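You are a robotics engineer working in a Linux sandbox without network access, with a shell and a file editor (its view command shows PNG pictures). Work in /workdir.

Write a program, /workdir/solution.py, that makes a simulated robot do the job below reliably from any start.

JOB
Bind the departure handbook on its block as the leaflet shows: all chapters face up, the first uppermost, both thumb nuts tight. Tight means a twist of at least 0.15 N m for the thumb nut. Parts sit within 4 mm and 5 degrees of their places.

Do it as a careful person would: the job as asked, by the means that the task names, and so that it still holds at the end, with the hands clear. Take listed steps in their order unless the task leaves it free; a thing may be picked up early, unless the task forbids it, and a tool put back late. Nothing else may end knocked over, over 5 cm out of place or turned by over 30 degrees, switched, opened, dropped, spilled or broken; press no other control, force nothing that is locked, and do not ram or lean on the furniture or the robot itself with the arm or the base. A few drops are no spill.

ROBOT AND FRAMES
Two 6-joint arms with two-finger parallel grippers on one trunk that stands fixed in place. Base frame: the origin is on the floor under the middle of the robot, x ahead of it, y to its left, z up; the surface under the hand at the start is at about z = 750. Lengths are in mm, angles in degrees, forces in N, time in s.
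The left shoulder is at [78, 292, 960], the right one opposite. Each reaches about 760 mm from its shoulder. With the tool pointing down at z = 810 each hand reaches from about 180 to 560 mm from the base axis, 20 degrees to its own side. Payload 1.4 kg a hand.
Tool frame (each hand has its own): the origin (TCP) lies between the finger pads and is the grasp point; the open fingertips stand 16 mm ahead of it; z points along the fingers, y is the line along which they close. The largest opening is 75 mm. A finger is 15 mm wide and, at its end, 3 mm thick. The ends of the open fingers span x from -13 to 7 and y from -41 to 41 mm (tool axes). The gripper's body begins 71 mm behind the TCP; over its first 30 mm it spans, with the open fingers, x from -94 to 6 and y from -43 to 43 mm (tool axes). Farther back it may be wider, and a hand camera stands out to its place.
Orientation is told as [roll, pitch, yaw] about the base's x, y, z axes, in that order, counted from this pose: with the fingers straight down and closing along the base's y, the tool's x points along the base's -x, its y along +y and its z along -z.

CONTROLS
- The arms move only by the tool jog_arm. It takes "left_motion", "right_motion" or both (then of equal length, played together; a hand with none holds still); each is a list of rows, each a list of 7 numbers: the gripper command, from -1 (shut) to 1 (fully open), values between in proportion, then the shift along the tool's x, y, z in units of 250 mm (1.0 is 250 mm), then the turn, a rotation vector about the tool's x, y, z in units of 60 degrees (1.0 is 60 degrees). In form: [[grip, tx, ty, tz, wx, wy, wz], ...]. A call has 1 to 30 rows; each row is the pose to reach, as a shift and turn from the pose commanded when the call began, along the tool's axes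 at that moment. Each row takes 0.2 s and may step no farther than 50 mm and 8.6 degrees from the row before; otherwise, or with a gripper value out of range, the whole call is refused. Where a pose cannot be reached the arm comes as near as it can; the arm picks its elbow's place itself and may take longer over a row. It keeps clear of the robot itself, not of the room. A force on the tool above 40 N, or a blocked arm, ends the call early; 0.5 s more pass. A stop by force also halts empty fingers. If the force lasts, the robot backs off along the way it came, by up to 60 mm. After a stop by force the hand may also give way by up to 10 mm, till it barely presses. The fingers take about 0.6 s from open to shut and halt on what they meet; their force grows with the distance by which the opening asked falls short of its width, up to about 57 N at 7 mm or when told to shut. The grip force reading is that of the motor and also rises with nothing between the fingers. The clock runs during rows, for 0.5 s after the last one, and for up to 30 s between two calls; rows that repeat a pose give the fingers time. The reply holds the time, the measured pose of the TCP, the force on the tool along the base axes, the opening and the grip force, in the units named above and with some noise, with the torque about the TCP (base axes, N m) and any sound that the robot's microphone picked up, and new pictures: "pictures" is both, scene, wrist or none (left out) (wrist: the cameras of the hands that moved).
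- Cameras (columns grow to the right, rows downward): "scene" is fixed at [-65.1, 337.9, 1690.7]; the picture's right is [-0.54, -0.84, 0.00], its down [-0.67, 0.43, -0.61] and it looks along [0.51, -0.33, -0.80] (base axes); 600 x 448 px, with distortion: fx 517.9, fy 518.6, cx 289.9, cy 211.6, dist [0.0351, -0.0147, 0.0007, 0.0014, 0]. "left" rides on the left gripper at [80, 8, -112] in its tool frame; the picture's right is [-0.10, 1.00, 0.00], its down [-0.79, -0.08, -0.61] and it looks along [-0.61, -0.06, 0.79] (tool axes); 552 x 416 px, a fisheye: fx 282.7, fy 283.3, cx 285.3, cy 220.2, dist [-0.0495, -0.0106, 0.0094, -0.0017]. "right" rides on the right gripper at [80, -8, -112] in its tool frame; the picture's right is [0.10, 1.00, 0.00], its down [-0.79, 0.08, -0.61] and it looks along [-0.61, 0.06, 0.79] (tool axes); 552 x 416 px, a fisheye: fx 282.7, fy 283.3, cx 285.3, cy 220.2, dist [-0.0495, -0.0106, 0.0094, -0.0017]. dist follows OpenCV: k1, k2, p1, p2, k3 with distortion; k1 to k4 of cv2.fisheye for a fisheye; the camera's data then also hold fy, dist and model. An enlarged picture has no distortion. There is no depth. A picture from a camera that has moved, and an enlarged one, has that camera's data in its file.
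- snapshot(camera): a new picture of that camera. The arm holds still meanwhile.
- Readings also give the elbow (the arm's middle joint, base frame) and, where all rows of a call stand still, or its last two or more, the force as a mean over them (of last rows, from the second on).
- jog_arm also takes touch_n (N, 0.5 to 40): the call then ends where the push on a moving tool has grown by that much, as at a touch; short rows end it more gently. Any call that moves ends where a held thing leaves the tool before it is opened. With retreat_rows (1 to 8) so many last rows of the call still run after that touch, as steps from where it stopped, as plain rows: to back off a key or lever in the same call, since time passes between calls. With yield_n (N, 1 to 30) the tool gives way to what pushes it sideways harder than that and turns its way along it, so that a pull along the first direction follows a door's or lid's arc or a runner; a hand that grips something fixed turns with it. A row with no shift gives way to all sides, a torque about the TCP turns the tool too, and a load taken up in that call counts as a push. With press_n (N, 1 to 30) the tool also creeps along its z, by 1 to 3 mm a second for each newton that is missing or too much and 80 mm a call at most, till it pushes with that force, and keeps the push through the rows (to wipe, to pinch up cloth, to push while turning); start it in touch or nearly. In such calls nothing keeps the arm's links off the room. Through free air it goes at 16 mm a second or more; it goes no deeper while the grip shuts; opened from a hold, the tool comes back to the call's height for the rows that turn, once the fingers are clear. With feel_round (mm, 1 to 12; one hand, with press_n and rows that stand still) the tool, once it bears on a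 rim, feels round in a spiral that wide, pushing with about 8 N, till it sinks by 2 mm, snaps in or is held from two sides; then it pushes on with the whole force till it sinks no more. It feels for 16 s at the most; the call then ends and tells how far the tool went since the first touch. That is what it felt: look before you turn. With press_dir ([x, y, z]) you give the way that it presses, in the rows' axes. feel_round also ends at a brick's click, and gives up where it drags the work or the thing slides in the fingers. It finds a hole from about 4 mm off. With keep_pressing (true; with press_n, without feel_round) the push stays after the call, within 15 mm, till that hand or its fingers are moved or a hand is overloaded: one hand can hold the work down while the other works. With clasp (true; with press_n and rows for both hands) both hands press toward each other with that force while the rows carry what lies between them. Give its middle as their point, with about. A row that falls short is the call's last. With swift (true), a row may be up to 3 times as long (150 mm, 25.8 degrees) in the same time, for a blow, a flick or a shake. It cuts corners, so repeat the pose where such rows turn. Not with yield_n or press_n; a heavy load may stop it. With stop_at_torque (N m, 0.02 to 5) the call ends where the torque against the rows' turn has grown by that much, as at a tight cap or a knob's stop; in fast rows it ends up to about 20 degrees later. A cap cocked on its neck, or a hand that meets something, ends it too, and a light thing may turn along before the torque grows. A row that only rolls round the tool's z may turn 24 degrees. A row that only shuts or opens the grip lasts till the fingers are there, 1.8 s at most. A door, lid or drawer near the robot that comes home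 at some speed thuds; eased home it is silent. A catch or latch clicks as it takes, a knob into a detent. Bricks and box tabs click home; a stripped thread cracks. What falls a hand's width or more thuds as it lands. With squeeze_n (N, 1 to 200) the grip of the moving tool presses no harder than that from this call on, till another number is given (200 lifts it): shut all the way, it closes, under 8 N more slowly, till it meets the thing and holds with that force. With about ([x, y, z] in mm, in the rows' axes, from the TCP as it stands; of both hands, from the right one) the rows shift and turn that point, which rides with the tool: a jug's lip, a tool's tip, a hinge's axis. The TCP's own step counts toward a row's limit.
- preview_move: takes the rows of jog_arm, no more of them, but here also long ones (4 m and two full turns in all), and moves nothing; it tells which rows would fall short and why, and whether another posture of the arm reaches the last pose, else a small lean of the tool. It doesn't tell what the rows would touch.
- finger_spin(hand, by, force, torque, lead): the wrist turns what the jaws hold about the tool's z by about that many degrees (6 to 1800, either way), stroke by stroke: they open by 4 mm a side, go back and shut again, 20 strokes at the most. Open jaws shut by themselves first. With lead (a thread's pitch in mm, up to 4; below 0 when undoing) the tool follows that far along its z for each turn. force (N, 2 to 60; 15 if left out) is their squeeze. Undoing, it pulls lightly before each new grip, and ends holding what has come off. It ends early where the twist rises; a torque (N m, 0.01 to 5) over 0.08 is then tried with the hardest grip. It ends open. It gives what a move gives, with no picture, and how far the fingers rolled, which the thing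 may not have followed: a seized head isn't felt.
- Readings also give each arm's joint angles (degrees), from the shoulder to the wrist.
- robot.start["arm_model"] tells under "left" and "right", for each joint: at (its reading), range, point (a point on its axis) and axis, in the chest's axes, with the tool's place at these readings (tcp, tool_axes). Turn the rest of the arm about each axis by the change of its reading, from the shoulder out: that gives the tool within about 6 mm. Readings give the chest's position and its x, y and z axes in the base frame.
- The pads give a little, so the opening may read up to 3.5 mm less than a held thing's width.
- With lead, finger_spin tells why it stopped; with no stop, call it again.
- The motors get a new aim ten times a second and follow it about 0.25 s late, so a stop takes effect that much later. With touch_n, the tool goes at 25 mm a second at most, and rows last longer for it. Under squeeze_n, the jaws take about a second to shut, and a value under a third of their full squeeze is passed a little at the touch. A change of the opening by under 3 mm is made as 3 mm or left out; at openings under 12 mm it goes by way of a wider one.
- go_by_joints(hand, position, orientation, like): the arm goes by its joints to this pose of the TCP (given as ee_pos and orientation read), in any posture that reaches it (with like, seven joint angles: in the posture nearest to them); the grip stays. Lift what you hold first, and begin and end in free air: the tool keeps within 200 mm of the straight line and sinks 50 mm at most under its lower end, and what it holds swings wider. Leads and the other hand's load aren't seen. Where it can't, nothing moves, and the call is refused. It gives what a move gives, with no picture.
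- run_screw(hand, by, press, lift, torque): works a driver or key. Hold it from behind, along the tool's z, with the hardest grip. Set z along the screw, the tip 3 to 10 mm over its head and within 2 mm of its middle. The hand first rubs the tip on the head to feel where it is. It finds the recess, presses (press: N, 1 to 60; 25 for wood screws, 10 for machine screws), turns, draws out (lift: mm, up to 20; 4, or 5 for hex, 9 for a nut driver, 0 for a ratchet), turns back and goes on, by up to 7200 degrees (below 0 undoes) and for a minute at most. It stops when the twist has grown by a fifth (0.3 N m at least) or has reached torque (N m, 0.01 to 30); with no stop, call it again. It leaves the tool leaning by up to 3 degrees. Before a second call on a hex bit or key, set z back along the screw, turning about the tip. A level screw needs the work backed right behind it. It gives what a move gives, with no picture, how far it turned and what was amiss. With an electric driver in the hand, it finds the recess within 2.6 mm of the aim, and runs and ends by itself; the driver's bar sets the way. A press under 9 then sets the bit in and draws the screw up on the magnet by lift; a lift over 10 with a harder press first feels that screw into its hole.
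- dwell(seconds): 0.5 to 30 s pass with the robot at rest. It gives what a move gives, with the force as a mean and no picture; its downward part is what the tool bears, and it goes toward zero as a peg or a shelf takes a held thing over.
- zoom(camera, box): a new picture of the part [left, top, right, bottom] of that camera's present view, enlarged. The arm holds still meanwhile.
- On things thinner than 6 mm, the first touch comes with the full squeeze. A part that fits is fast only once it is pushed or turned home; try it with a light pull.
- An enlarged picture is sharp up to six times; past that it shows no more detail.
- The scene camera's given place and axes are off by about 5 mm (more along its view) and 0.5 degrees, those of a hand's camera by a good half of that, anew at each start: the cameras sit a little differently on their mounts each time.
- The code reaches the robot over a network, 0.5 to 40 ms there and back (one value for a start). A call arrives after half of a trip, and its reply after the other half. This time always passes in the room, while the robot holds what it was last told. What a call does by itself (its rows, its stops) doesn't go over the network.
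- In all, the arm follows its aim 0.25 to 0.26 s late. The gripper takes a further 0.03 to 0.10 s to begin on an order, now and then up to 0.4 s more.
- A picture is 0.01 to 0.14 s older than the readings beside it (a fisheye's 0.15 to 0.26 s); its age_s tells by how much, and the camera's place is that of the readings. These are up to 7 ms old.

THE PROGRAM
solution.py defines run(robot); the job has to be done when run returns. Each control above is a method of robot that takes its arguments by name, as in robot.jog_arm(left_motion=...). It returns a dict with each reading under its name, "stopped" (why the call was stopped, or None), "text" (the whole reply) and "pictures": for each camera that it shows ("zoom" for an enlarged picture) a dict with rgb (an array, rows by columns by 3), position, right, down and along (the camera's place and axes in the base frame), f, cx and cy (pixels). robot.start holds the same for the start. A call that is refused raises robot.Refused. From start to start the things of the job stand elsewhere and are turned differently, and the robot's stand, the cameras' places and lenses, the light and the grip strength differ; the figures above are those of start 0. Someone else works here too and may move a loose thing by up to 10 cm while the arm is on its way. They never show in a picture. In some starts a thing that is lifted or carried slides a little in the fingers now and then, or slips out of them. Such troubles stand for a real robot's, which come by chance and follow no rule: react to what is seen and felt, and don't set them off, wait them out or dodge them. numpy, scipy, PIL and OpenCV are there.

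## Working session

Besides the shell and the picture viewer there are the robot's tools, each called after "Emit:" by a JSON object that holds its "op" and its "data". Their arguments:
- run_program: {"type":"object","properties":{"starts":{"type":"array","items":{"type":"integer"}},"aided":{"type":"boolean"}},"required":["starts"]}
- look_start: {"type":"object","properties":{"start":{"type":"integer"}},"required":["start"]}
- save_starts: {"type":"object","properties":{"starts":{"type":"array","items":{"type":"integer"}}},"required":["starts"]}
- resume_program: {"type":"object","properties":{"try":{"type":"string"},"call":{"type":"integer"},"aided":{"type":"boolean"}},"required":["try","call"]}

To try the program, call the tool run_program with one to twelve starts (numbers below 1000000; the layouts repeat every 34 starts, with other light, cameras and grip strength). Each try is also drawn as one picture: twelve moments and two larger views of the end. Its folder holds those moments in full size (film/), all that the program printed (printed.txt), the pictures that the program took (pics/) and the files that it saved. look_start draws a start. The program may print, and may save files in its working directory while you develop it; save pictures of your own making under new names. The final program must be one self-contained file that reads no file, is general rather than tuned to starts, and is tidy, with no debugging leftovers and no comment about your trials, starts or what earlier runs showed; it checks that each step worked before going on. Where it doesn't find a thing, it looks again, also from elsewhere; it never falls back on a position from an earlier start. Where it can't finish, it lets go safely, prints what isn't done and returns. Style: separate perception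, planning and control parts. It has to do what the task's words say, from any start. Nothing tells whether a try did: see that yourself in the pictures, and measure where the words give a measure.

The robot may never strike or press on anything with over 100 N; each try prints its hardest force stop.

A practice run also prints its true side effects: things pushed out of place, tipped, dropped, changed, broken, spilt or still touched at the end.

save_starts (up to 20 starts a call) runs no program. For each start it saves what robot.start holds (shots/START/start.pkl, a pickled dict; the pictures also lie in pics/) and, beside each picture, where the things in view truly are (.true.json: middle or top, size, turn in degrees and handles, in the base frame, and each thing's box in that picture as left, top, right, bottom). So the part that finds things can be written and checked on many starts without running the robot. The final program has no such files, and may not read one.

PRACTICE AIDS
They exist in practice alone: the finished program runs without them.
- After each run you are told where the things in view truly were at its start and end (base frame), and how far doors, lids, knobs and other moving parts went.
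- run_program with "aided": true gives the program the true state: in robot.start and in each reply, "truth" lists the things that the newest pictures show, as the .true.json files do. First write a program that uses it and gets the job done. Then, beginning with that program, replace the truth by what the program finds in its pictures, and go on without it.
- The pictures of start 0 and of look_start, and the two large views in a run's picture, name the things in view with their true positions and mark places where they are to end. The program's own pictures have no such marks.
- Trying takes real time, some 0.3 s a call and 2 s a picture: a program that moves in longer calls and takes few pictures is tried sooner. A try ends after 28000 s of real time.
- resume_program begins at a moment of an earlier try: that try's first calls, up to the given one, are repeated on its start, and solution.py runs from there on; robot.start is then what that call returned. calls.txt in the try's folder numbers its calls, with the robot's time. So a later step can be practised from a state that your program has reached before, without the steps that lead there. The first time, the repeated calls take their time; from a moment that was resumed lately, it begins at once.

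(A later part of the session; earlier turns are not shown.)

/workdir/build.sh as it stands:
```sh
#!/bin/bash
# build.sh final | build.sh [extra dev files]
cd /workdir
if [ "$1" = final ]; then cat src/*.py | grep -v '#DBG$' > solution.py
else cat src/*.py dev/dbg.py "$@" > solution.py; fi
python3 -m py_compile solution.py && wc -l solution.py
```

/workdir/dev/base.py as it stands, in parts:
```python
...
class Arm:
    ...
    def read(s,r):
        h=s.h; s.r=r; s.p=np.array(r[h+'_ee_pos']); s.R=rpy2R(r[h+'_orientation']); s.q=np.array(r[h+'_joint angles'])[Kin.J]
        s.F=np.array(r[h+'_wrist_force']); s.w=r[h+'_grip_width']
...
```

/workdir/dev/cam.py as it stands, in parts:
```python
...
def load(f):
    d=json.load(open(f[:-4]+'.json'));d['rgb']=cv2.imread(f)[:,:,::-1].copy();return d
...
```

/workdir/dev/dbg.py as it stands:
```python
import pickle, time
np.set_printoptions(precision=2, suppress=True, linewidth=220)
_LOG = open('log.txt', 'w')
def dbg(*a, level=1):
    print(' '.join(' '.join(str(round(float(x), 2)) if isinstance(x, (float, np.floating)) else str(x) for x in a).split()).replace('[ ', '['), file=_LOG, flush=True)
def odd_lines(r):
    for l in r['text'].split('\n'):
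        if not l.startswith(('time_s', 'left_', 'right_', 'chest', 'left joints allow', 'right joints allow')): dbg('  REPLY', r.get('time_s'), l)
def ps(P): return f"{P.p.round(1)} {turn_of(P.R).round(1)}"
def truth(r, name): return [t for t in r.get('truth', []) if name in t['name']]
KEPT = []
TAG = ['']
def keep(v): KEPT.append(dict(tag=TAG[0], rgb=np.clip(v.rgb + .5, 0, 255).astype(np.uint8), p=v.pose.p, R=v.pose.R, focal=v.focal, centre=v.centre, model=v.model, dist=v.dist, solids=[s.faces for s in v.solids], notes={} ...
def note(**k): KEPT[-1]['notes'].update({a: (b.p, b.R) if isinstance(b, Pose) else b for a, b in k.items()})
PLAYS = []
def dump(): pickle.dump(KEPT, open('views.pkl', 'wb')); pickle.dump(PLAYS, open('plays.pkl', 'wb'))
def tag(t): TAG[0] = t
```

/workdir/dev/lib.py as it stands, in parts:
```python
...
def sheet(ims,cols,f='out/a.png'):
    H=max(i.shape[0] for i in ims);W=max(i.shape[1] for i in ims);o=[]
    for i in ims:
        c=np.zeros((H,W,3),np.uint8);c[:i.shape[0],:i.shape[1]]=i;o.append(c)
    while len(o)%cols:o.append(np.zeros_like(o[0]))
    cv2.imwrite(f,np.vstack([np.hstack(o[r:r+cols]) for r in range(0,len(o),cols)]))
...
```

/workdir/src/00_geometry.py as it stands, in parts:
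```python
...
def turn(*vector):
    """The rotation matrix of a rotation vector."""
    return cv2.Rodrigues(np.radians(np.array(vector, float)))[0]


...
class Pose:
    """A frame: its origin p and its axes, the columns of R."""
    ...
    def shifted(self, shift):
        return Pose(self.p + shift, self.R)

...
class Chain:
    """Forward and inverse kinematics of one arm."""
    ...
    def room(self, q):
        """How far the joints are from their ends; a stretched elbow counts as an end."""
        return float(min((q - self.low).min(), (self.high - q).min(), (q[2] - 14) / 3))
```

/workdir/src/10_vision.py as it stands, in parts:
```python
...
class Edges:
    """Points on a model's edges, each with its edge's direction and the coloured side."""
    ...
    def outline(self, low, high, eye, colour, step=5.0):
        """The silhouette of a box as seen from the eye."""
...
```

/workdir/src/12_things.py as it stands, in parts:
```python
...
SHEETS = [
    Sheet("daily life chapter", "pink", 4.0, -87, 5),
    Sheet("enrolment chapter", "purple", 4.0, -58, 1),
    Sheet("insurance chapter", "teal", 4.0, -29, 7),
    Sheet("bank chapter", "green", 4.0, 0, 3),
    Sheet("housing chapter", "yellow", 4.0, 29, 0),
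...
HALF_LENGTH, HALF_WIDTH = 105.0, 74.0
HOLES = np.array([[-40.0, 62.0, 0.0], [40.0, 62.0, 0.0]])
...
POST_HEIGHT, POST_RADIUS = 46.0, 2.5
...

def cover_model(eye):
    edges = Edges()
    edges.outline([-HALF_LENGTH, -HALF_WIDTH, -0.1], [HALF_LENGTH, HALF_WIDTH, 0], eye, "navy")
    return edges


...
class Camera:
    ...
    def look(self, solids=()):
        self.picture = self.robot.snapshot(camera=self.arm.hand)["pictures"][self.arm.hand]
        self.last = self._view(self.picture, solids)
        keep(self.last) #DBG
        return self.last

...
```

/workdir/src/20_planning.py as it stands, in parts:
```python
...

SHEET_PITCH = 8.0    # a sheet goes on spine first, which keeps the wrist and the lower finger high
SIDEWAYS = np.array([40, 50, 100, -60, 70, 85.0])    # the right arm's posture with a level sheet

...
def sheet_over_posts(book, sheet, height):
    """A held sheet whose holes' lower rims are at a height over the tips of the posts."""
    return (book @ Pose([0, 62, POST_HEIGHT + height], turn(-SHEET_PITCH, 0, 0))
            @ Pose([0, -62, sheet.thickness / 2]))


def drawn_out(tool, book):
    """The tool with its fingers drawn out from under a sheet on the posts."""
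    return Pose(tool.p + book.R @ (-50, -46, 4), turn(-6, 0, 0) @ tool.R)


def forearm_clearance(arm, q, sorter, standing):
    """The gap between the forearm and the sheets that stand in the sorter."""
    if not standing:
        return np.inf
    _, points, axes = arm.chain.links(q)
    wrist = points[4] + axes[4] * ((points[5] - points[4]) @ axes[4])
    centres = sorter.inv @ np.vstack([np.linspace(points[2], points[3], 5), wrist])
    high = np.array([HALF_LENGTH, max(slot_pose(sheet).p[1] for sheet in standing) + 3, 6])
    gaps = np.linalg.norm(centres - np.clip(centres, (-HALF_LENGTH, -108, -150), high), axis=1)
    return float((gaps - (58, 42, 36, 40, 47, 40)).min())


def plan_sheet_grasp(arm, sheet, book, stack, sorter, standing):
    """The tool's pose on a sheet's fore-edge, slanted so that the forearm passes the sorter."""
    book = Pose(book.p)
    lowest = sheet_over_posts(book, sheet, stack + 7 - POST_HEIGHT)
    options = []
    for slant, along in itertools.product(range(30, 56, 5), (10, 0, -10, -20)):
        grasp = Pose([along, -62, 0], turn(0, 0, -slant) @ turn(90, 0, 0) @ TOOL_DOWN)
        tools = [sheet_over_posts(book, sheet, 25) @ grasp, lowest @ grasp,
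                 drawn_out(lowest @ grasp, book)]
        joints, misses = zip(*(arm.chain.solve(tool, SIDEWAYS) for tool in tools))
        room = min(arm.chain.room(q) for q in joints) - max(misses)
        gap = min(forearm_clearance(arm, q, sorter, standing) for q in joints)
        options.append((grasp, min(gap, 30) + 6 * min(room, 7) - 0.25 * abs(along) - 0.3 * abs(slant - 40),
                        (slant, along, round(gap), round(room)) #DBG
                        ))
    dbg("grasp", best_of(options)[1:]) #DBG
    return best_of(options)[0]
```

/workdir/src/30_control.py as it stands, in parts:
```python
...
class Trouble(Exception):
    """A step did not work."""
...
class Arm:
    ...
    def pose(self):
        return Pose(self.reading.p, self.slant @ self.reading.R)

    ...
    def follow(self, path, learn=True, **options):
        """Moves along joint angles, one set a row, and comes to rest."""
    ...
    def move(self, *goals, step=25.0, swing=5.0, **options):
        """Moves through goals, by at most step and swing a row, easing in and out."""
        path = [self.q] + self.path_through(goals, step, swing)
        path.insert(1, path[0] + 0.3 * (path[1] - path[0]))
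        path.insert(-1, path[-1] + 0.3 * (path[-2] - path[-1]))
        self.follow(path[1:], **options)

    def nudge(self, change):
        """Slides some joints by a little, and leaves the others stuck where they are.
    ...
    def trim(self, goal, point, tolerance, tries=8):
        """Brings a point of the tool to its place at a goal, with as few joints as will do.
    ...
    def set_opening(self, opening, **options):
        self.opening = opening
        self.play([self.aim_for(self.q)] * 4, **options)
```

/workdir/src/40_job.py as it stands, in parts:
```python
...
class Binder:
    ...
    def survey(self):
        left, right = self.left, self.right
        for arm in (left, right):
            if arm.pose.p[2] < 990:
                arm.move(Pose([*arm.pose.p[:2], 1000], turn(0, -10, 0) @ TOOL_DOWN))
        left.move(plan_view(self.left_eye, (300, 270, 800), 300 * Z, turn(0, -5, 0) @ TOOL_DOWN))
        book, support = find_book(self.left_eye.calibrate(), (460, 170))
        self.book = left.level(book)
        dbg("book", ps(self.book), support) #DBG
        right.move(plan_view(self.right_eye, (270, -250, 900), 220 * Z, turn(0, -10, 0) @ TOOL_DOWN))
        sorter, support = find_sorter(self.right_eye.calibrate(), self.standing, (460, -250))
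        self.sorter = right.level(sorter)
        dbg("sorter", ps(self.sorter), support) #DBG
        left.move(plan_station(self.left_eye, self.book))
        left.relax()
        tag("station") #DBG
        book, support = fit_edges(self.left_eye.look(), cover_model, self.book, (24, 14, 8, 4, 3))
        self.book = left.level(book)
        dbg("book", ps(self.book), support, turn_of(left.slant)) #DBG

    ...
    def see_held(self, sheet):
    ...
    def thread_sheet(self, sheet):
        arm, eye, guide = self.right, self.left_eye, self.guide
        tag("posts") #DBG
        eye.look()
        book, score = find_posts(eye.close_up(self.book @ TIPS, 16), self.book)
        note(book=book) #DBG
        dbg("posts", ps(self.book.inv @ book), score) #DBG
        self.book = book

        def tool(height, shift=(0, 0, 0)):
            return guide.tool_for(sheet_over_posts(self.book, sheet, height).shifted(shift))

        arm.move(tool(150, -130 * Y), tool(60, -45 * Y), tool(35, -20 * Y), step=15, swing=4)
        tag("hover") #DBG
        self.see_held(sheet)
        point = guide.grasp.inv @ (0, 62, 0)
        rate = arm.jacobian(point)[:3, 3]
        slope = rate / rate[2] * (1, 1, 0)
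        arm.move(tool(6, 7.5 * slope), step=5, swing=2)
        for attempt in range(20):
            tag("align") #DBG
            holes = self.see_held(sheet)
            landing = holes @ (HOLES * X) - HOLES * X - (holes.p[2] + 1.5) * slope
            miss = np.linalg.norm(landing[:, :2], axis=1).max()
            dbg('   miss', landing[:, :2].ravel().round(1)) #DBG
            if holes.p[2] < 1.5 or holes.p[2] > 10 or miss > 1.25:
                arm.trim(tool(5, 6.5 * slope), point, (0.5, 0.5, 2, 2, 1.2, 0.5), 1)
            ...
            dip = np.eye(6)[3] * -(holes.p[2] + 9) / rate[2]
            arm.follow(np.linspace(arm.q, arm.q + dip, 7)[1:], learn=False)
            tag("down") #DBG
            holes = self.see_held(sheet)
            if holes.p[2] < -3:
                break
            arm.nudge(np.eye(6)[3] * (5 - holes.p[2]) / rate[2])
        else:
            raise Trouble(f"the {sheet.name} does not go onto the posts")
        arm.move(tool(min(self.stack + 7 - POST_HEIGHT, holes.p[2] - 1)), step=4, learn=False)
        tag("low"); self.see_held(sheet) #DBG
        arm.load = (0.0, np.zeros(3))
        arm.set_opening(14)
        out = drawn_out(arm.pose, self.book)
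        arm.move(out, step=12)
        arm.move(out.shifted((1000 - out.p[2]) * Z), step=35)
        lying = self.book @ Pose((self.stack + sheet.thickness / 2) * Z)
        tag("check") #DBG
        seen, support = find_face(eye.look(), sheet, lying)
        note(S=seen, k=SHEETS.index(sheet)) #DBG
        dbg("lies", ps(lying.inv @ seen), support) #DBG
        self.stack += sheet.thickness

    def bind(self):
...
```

View /workdir/runs/012_start15/film.png

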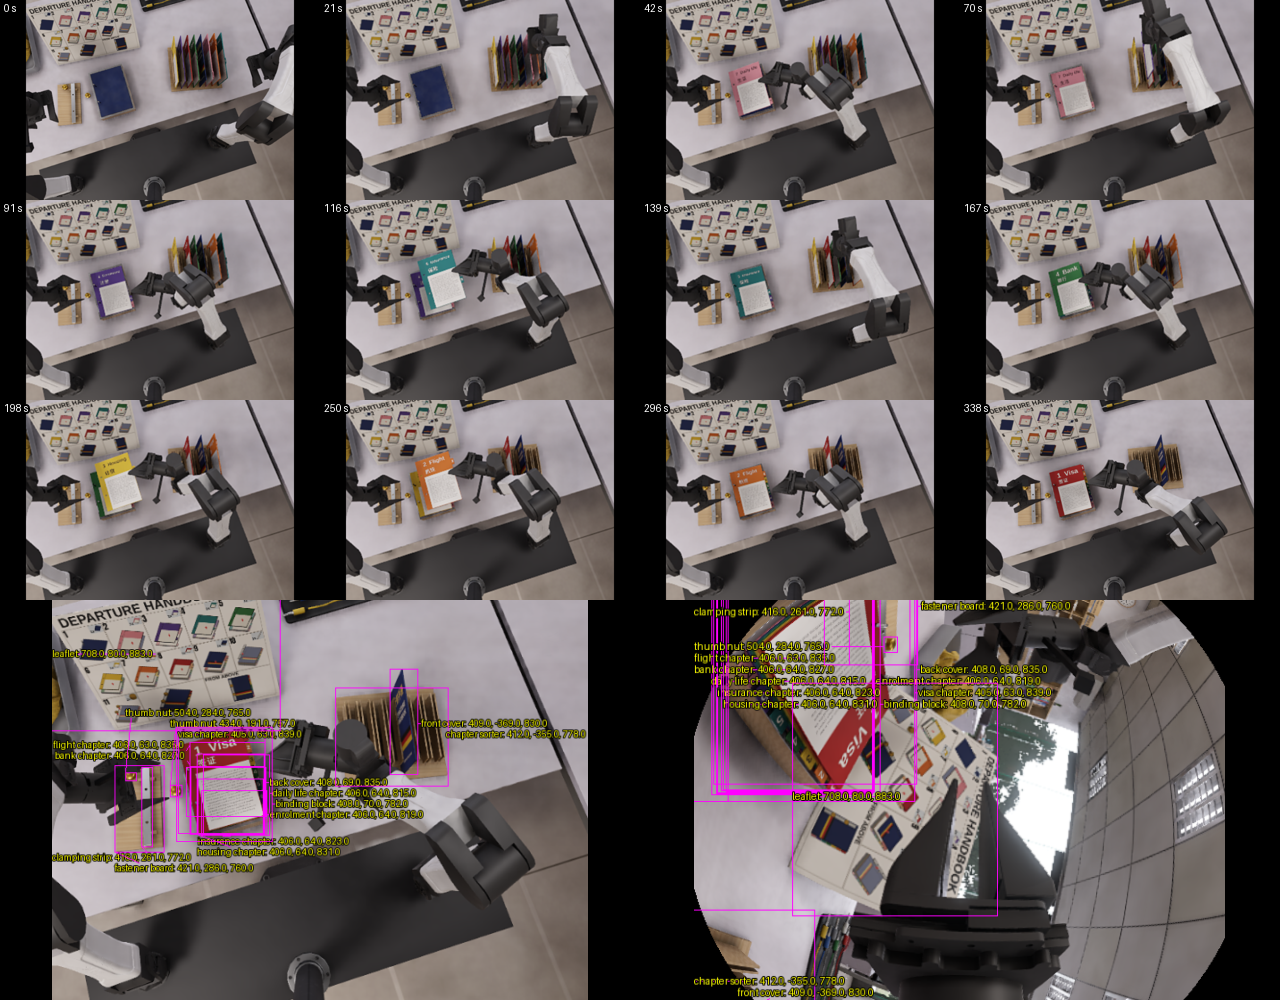

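```bash
cd /workdir
python3 - <<'E'
s=open('src/20_planning.py').read()
a=s.index('def drawn_out');b=s.index('def forearm_clearance')
s=s[:a]+'''def way_out(tool, book):
    """Draws the fingers straight back from a sheet on the posts, while the wrist only rises."""
    return [Pose(tool.p + book.R @ (0, -back, rise), turn(-pitch, 0, 0) @ tool.R)
            for back, rise, pitch in ((10, -2, 11), (30, 2, 21), (48, 14, 28))]


'''+s[b:]
s=s.replace('''        tools = [sheet_over_posts(book, sheet, 25) @ grasp, lowest @ grasp,
                 drawn_out(lowest @ grasp, book)]''','''        tools = [sheet_over_posts(book, sheet, 35).shifted(-15 * Y) @ grasp, lowest @ grasp,
                 *way_out(lowest @ grasp, book)]''').replace('return np.inf','return 999.0').replace("range(30, 56, 5), (10, 0, -10, -20)","range(30, 56, 5), (10, 0, -10)")
open('src/20_planning.py','w').write(s)
s=open('src/12_things.py').read()
s=s.replace('''def cover_model(eye):
    edges = Edges()
    edges.outline([-HALF_LENGTH, -HALF_WIDTH, -0.1], [HALF_LENGTH, HALF_WIDTH, 0], eye, "navy")
''','''def cover_model(eye):
    """The back cover with the dark gap around it."""
    edges, corner = Edges(), np.array([HALF_LENGTH + 0.7, HALF_WIDTH + 0.7, 0.01])
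    edges.outline(-corner, corner, eye, "navy")
''')
open('src/12_things.py','w').write(s)
s=open('src/40_job.py').read()
s=s.replace('''        arm.set_opening(14)
        out = drawn_out(arm.pose, self.book)
        arm.move(out, step=12)
        arm.move(out.shifted((1000 - out.p[2]) * Z), step=35)
''','''        arm.set_opening(16)
        arm.move(*way_out(arm.pose, self.book), step=8, swing=3)
        arm.move(arm.pose.shifted((990 - arm.pose.p[2]) * Z), step=35)
''').replace("tool(35, -20 * Y)","tool(35, -15 * Y)").replace('        tag("low"); self.see_held(sheet) #DBG\n','').replace('''        eye.look()
        book, score''','''        book, score''')
a=s.index('        arm.move(tool(6, 7.5');b=s.index('        else:\n            raise Trouble(f"the {sheet.name} does not go')
s=s[:a]+'''        aims = itertools.cycle(np.array([[0, -0.3, 0], [0, -1, 0], [0.7, 0, 0], [-0.7, 0, 0]]))
        aim = next(aims)
        arm.move(tool(6, aim + 7.5 * slope), step=5, swing=2)
        for attempt in range(24):
            tag("align") #DBG
            holes = self.see_held(sheet)
            landing = holes @ (HOLES * X) - HOLES * X - (holes.p[2] + 1.5) * slope - aim
            miss = np.linalg.norm(landing[:, :2], axis=1).max()
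            dbg('   miss', landing[:, :2].ravel().round(1)) #DBG
            if holes.p[2] < 1.5 or holes.p[2] > 10 or miss > 1.0 + 0.03 * attempt:
                arm.trim(tool(5, aim + 6.5 * slope), point, (0.45, 0.45, 2, 2, 1.2, 0.5), 1)
                continue
            dip = np.eye(6)[3] * -(holes.p[2] + 10) / rate[2]
            arm.follow(np.linspace(arm.q, arm.q + dip, 7)[1:], learn=False)
            tag("down") #DBG
            holes = self.see_held(sheet)
            if holes.p[2] < -3:
                break
            arm.nudge(np.eye(6)[3] * (5 - holes.p[2]) / rate[2])
            aim = next(aims)
'''+s[b:]
s=s.replace('''        self.stack += sheet.thickness
''','''        self.book = self.book @ Pose(0.5 * (lying.inv @ seen @ HOLES.mean(0)) * Z)
        self.stack += sheet.thickness
''')
open('src/40_job.py','w').write(s)
E
cat > dev/t8.py <<'E'
exec(open('dev/lib.py').read())
class A: pass
out=[]
def dbg(*a,**k): out.append(a[1][1])
for i in range(34):
    T={}
    for c in('scene','left','right'):
        for t in json.load(open(f'shots/{i}/pics/000_{c}.true.json'))['things']:T[t['name']]=t
    a=A();a.chain=Chain(pickle.load(open(f'shots/{i}/start.pkl','rb')),'right');t=time.time()
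    plan_sheet_grasp(a,SHEETS[0],Pose([*T['back cover']['centre'][:2],813]),0,Pose([*T['chapter sorter']['centre'][:2],904],turn(0,0,T['chapter sorter']['yaw']+90)),SHEETS[1:])
print([(i,o) for i,o in enumerate(out) if o[2]<25 or o[3]<5],time.time()-t)
E
python3 dev/t8.py; ./build.sh
```

```text
[(2, (55, 0, 6, 9)), (3, (30, 10, -11, 6)), (7, (40, 10, -4, 7)), (8, (35, 0, 7, 6)), (9, (40, 10, 17, 7)), (10, (35, 0, 2, 6)), (15, (30, 10, -1, 2)), (19, (30, 10, 22, 6)), (27, (30, 10, 0, 6)), (28, (30, 10, -2, 6)), (32, (55, -10, 19, 7))] 0.12627434730529785
1093 solution.py
```

```bash
cd /workdir && python3 - <<'E'
s=open('src/20_planning.py').read()
s=s.replace('''    """Draws the fingers straight back from a sheet on the posts, while the wrist only rises."""
    return [Pose(tool.p + book.R @ (0, -back, rise), turn(-pitch, 0, 0) @ tool.R)
            for back, rise, pitch in ((10, -2, 11), (30, 2, 21), (48, 14, 28))]''','''    """Draws the fingers straight back from a threaded sheet; the wrist swings up past the sorter."""
    stages = (((-12, -6, -2), 10, 6), ((-14, -28, 2), 21, 12), ((-14, -48, 14), 30, 15))
    return [Pose(tool.p + book.R @ shift, turn(-pitch, 0, 0) @ turn(0, 0, -yaw) @ tool.R)
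            for shift, pitch, yaw in stages]''')
s=s.replace("(slant, along, round(gap), round(room))","(slant, along, round(gap), round(room), [round(forearm_clearance(arm, q, sorter, standing)) for q in joints], [round(arm.chain.room(q)) for q in joints])")
open('src/20_planning.py','w').write(s)
E
python3 dev/t8.py | sed 's/)), /\n/g'; python3 -c "
import pickle;s=pickle.load(open('shots/0/start.pkl','rb'));print(s['arm_model']['right']['range'])"
```

```text
[(2, (55, -10, 11, 8, [11, 16, 34, 41, 47], [18, 8, 17, 26, 33]
(3, (30, 10, -10, 6, [-2, -10, 5, 24, 44], [18, 6, 16, 29, 36]
(7, (40, 10, -2, 7, [-1, -2, 10, 21, 39], [18, 7, 16, 27, 37]
(8, (35, 0, 9, 6, [11, 9, 28, 43, 48], [19, 6, 15, 26, 36]
(9, (40, 10, 18, 7, [20, 18, 40, 54, 69], [18, 7, 16, 27, 37]
(10, (35, 0, 4, 6, [10, 4, 27, 33, 39], [19, 6, 15, 26, 36]
(15, (30, 10, 1, 2, [9, 1, 23, 32, 40], [16, 2, 13, 25, 29]
(19, (30, 10, 22, 6, [22, 23, 37, 51, 70], [18, 6, 16, 29, 36]
(27, (30, 10, 1, 6, [4, 1, 7, 20, 45], [18, 6, 16, 29, 36]
(28, (30, 10, -1, 6, [3, -1, 4, 15, 41], [18, 6, 16, 29, 36]
(32, (55, -10, 23, 7, [23, 27, 46, 54, 59], [17, 7, 14, 21, 27]))] 0.146073579788208
[[-148.0, 173.0], [-88.0, 118.0], [0.0, 0.0], [2.0, 175.0], [-88.0, 88.0], [2.0, 178.0], [-118.0, 118.0]]
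```

```bash
cd /workdir && python3 - <<'E'
s=open('src/20_planning.py').read()
s=s.replace('''    """A held sheet whose holes' lower rims are at a height over the tips of the posts."""
    return (book @ Pose([0, 62, POST_HEIGHT + height], turn(-SHEET_PITCH, 0, 0))''','''    """A held sheet whose holes' lower rims are at a height over the tips of the posts.

    It goes on spine first, which keeps the wrist and the lower finger high.
    """
    pitch = np.interp(height, (-15, 0), (12, 8))
    return (book @ Pose([0, 62, POST_HEIGHT + height], turn(-pitch, 0, 0))''')
s=s.replace("SHEET_PITCH = 8.0    # a sheet goes on spine first, which keeps the wrist and the lower finger high\n","")
s=s.replace('''[sheet_over_posts(book, sheet, 35).shifted(-15 * Y) @ grasp, lowest @ grasp,
                 *way_out(lowest @ grasp, book)]''','''[sheet_over_posts(book, sheet, 0) @ grasp, lowest @ grasp, *way_out(lowest @ grasp, book)]''')
s=s.replace("min(gap, 30) + 6 * min(room, 7)","min(gap, 35) + 8 * min(room, 3.5)")
open('src/20_planning.py','w').write(s)
s=open('src/40_job.py').read()
s=s.replace("tool(60, -45 * Y), tool(35, -15 * Y)","tool(85, -35 * Y), tool(38)")
open('src/40_job.py','w').write(s)
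E
sed -i 's/o\[3\]<5/o[3]<3/; s/o\[2\]<25/o[2]<30/' dev/t8.py; python3 dev/t8.py | sed 's/)), /\n/g'; ./build.sh
```

```text
[(2, (55, 0, 14, 15, [14, 18, 35, 45, 56], [15, 15, 25, 34, 36]
(3, (45, 0, 25, 4, [25, 27, 49, 66, 82], [4, 4, 14, 25, 32]
(15, (35, 0, 20, 4, [20, 21, 46, 54, 66], [4, 5, 16, 28, 27]
(27, (50, 10, 28, 3, [28, 30, 49, 61, 73], [3, 3, 12, 22, 31]
(28, (50, 10, 21, 3, [21, 24, 41, 54, 66], [3, 3, 12, 22, 31]
(32, (55, -10, 27, 12, [27, 29, 49, 60, 69], [12, 12, 20, 28, 35]))] 0.15044593811035156
1096 solution.py
```

Emit:
{"op": "run_program", "data": {"starts": [3,5]}}

```text
start 3: the program ran to its end; ended at 404 s after 243 calls; force stops 0; side effects: none; picture: runs/013_start3/film.png
truly, at the start (base frame, mm): daily life chapter middle [397.0, -349.0, 835.0], turned 122.0 degrees; enrolment chapter middle [418.0, -230.0, 835.0], turned 111.0 degrees; insurance chapter middle [386.0, -408.0, 835.0], turned 97.0 degrees; bank chapter middle [407.0, -290.0, 835.0], turned 80.0 degrees; housing chapter middle [423.0, -201.0, 835.0], turned 63.0 degrees; flight chapter middle [392.0, -378.0, 835.0], turned 49.0 degrees; visa chapter middle [412.0, -260.0, 835.0], turned 38.0 degrees; front cover middle [402.0, -319.0, 830.0], turned 80.0 degrees; clamping strip middle [429.0, 274.0, 772.0], turned -95.0 degrees; thumb nut middle [352.0, 379.0, 757.0], turned -149.0 degrees; thumb nut middle [497.0, 376.0, 757.0], turned -158.0 degrees; back cover middle [408.0, 119.0, 835.0], turned -90.0 degrees; binding block middle [408.0, 120.0, 782.0], turned -90.0 degrees; chapter sorter middle [405.0, -305.0, 778.0], turned -100.0 degrees; fastener board middle [431.0, 299.0, 760.0], turned -95.0 degrees
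truly, at the end (base frame, mm): daily life chapter middle [406.0, 113.0, 815.0], turned -91.0 degrees; enrolment chapter middle [406.0, 113.0, 819.0], turned -91.0 degrees; insurance chapter middle [406.0, 113.0, 823.0], turned -91.0 degrees; bank chapter middle [406.0, 113.0, 827.0], turned -91.0 degrees; housing chapter middle [406.0, 113.0, 831.0], turned -91.0 degrees; flight chapter middle [407.0, 114.0, 835.0], turned -90.0 degrees; visa chapter middle [406.0, 114.0, 839.0], turned -91.0 degrees; front cover middle [406.0, 118.0, 843.0], turned -91.0 degrees; clamping strip middle [429.0, 274.0, 772.0], turned -95.0 degrees; thumb nut middle [497.0, 376.0, 757.0], turned -158.0 degrees; back cover middle [408.0, 119.0, 835.0], turned -90.0 degrees; fastener board middle [431.0, 299.0, 760.0], turned -95.0 degrees; binding block middle [408.0, 120.0, 782.0], turned -90.0 degrees; leaflet middle [731.0, 142.0, 883.0], turned -100.0 degrees; chapter sorter middle [405.0, -305.0, 778.0], turned -100.0 degrees

start 5: the program ran to its end; ended at 122 s after 73 calls; force stops 0; side effects: none; picture: runs/013_start5/film.png
truly, at the start (base frame, mm): daily life chapter middle [429.0, -237.0, 835.0], turned 127.0 degrees; enrolment chapter middle [440.0, -118.0, 835.0], turned 116.0 degrees; insurance chapter middle [424.0, -297.0, 835.0], turned 101.0 degrees; bank chapter middle [435.0, -177.0, 835.0], turned 85.0 degrees; housing chapter middle [443.0, -88.0, 835.0], turned 68.0 degrees; flight chapter middle [427.0, -267.0, 835.0], turned 54.0 degrees; visa chapter middle [437.0, -148.0, 835.0], turned 43.0 degrees; front cover middle [432.0, -207.0, 830.0], turned 85.0 degrees; clamping strip middle [404.0, 349.0, 772.0], turned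 -90.0 degrees; thumb nut middle [513.0, 412.0, 762.0], turned 11.0 degrees; thumb nut middle [406.0, 403.0, 765.0], turned 69.0 degrees; back cover middle [408.0, 219.0, 835.0], turned -90.0 degrees; binding block middle [408.0, 220.0, 782.0], turned -90.0 degrees; chapter sorter middle [433.0, -193.0, 778.0], turned -95.0 degrees; fastener board middle [404.0, 374.0, 760.0], turned -90.0 degrees
truly, at the end (base frame, mm): daily life chapter middle [407.0, 214.0, 815.0], turned -91.0 degrees; enrolment chapter middle [406.0, 214.0, 819.0], turned -91.0 degrees; insurance chapter middle [435.0, -298.0, 835.0], turned 75.0 degrees; bank chapter middle [435.0, -177.0, 835.0], turned -66.0 degrees; housing chapter middle [443.0, -88.0, 835.0], turned -62.0 degrees; flight chapter middle [427.0, -267.0, 835.0], turned -58.0 degrees; visa chapter middle [437.0, -148.0, 835.0], turned -55.0 degrees; front cover middle [432.0, -207.0, 830.0], turned -67.0 degrees; clamping strip middle [404.0, 349.0, 772.0], turned -90.0 degrees; thumb nut middle [513.0, 412.0, 762.0], turned 11.0 degrees; thumb nut middle [406.0, 403.0, 765.0], turned 69.0 degrees; back cover middle [408.0, 219.0, 835.0], turned -90.0 degrees; fastener board middle [404.0, 374.0, 760.0], turned -90.0 degrees; binding block middle [408.0, 220.0, 782.0], turned -90.0 degrees; chapter sorter middle [433.0, -193.0, 778.0], turned -95.0 degrees; leaflet middle [754.0, 252.0, 883.0], turned -79.0 degrees
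Not done: stopped in row 7 (right hand): the held thing left the tool; the commanded pose is now the measured one
```

```bash
cd /workdir; grep -E '^(down|lies|posts|grasp|hover)' runs/013_start3/log.txt | sed 's/ bias.*//; s/^grasp.*/grasp/' | paste -sd' ' | sed 's/grasp/\n/g'; grep -c ^align runs/013_start*/log.txt;  grep REPLY runs/013*/log.txt | head -5; tail -8 runs/013_start5/log.txt; tail -4 runs/013_start5/calls.txt | cut -c1-200;  tail -2 runs/013_start3/calls.txt | cut -c1-200
```

```text
 posts [0.1 0.5 0. ] [0. -0. -0.2] 1.25 hover 39.8 [0.1 -3.7 35. ] [-8.8 -0.7 1. ] 1.0 down 44.8 [-0.9 -1.2 -4.5] [-9.8 1.7 0.3] 0.97 lies [-1.4 -1.2 2.4] [-1.3 1.2 -0.9] 0.94 
 posts [-0.1 -0.1 0. ] [0. 0. 0.] 1.07 hover 86.0 [4.2 -2.4 40.2] [-8.3 -0.5 -0.3] 0.99 down 97.3 [-1.1 -0.4 -0.9] [-8.9 0.9 0.5] 0.98 down 103.4 [-0.1 -1.2 -4.1] [-9.3 1.5 0.3] 0.94 lies [-1.8 -0.7 -0.4] [-0.4 0.5 -1.1] 0.98 
 posts [-0.3 0.1 0. ] [0. -0. -0.2] 1.08 hover 140.8 [6.9 -1.2 46. ] [-7.4 -1. -0.9] 0.99 down 148.3 [-0.5 -1.4 -5.1] [-9.6 1.7 0.1] 0.93 lies [-1.4 -1.3 -0.3] [-0.2 0.6 -0.7] 0.98 
 posts [0.2 -0.1 -0. ] [-0. 0. 0.2] 1.14 hover 181.1 [-1.9 2.9 41.6] [-7.7 -0.7 1.1] 0.99 down 195.3 [-0.2 -1.3 -5.7] [-9.8 1.8 0.1] 0.92 lies [-1.3 -1.3 0.4] [0.3 0.3 -0.6] 0.98 
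 posts [-0. -0.1 0. ] [0. 0. 0.] 1.16 hover 229.2 [-2.1 3.2 42.9] [-7.3 -0.9 0.5] 0.98 down 242.8 [-1. -1.2 -5.9] [-9.9 1.7 0.1] 0.97 lies [-1.7 -0.9 -0.3] [-0. 0.2 -0.8] 0.99 
 posts [-0.2 0.2 0. ] [0. 0. 0.] 1.04 hover 279.2 [4.6 -2.6 43.5] [-7.8 -0.5 -0.4] 0.99 down 288.9 [-1.1 -0.3 -0.1] [-8.6 1.2 0.5] 0.97 down 296.6 [-0.9 -1.5 -7.3] [-9.6 2. 0.3] 0.91 lies [-1.3 -0.7 0.7] [-0.4 0.6 -0.6] 0.94 
 posts [0.1 0.2 0. ] [0. 0. 0.] 1.03 hover 332.6 [-1.5 1.8 41.1] [-7.9 -0.6 0.5] 0.99 down 348.2 [-0.4 -1.7 -6.3] [-9.8 2.1 0.2] 0.87 lies [-1.4 -0.7 0.2] [-0.3 0.8 -0.8] 0.89 
 posts [0. -0.2 0. ] [-0. 0. 0.1] 1.16 hover 381.6 [0.5 0.9 45.1] [-7.4 -1.2 -1.2] 0.88 down 395.2 [-1. -1.5 -6.2] [-9.2 2.1 -0.1] 0.94 lies [-1.9 -1.2 -0.2] [0.3 -0.2 -0.8] 0.85
runs/013_start3/log.txt:36
runs/013_start5/log.txt:8
runs/013_start5/log.txt:REPLY 119.8 stopped in row 7 (right hand): the held thing left the tool; the commanded pose is now the measured one
down 93.6 [-0.5 -1.3 -8.1] [-10.2 1.4 -0.1] 0.98 bias [15.6 -4.5 -13.9] [-0.2 4.2 -2.4]
lies [-0.9 -1.3 -5.3] [-0.1 0.6 -0.4] 0.98
===== insurance chapter 103.7
grasp (61.5, (45, 0, 36, 18, [36, 37, 64, 85, 103], [18, 20, 30, 35, 35]))
sorter [439.3 -197.6 898.1] [-0. -0. -7.5] 0.81 [0.37 -4.24 0.04]
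sorter [440.4 -192.5 895. ] [0.8 -0. -7.1] 0.8
shut 3.5 [2.1 -0.6 -0.9]
REPLY 119.8 stopped in row 7 (right hand): the held thing left the tool; the commanded pose is now the measured one
70 117.2 s jog_arm
71 119.8 s jog_arm
72 120.8 s dwell
73 121.5 s go_by_joints
242 404.1 s jog_arm
243 404.1 s snapshot
```

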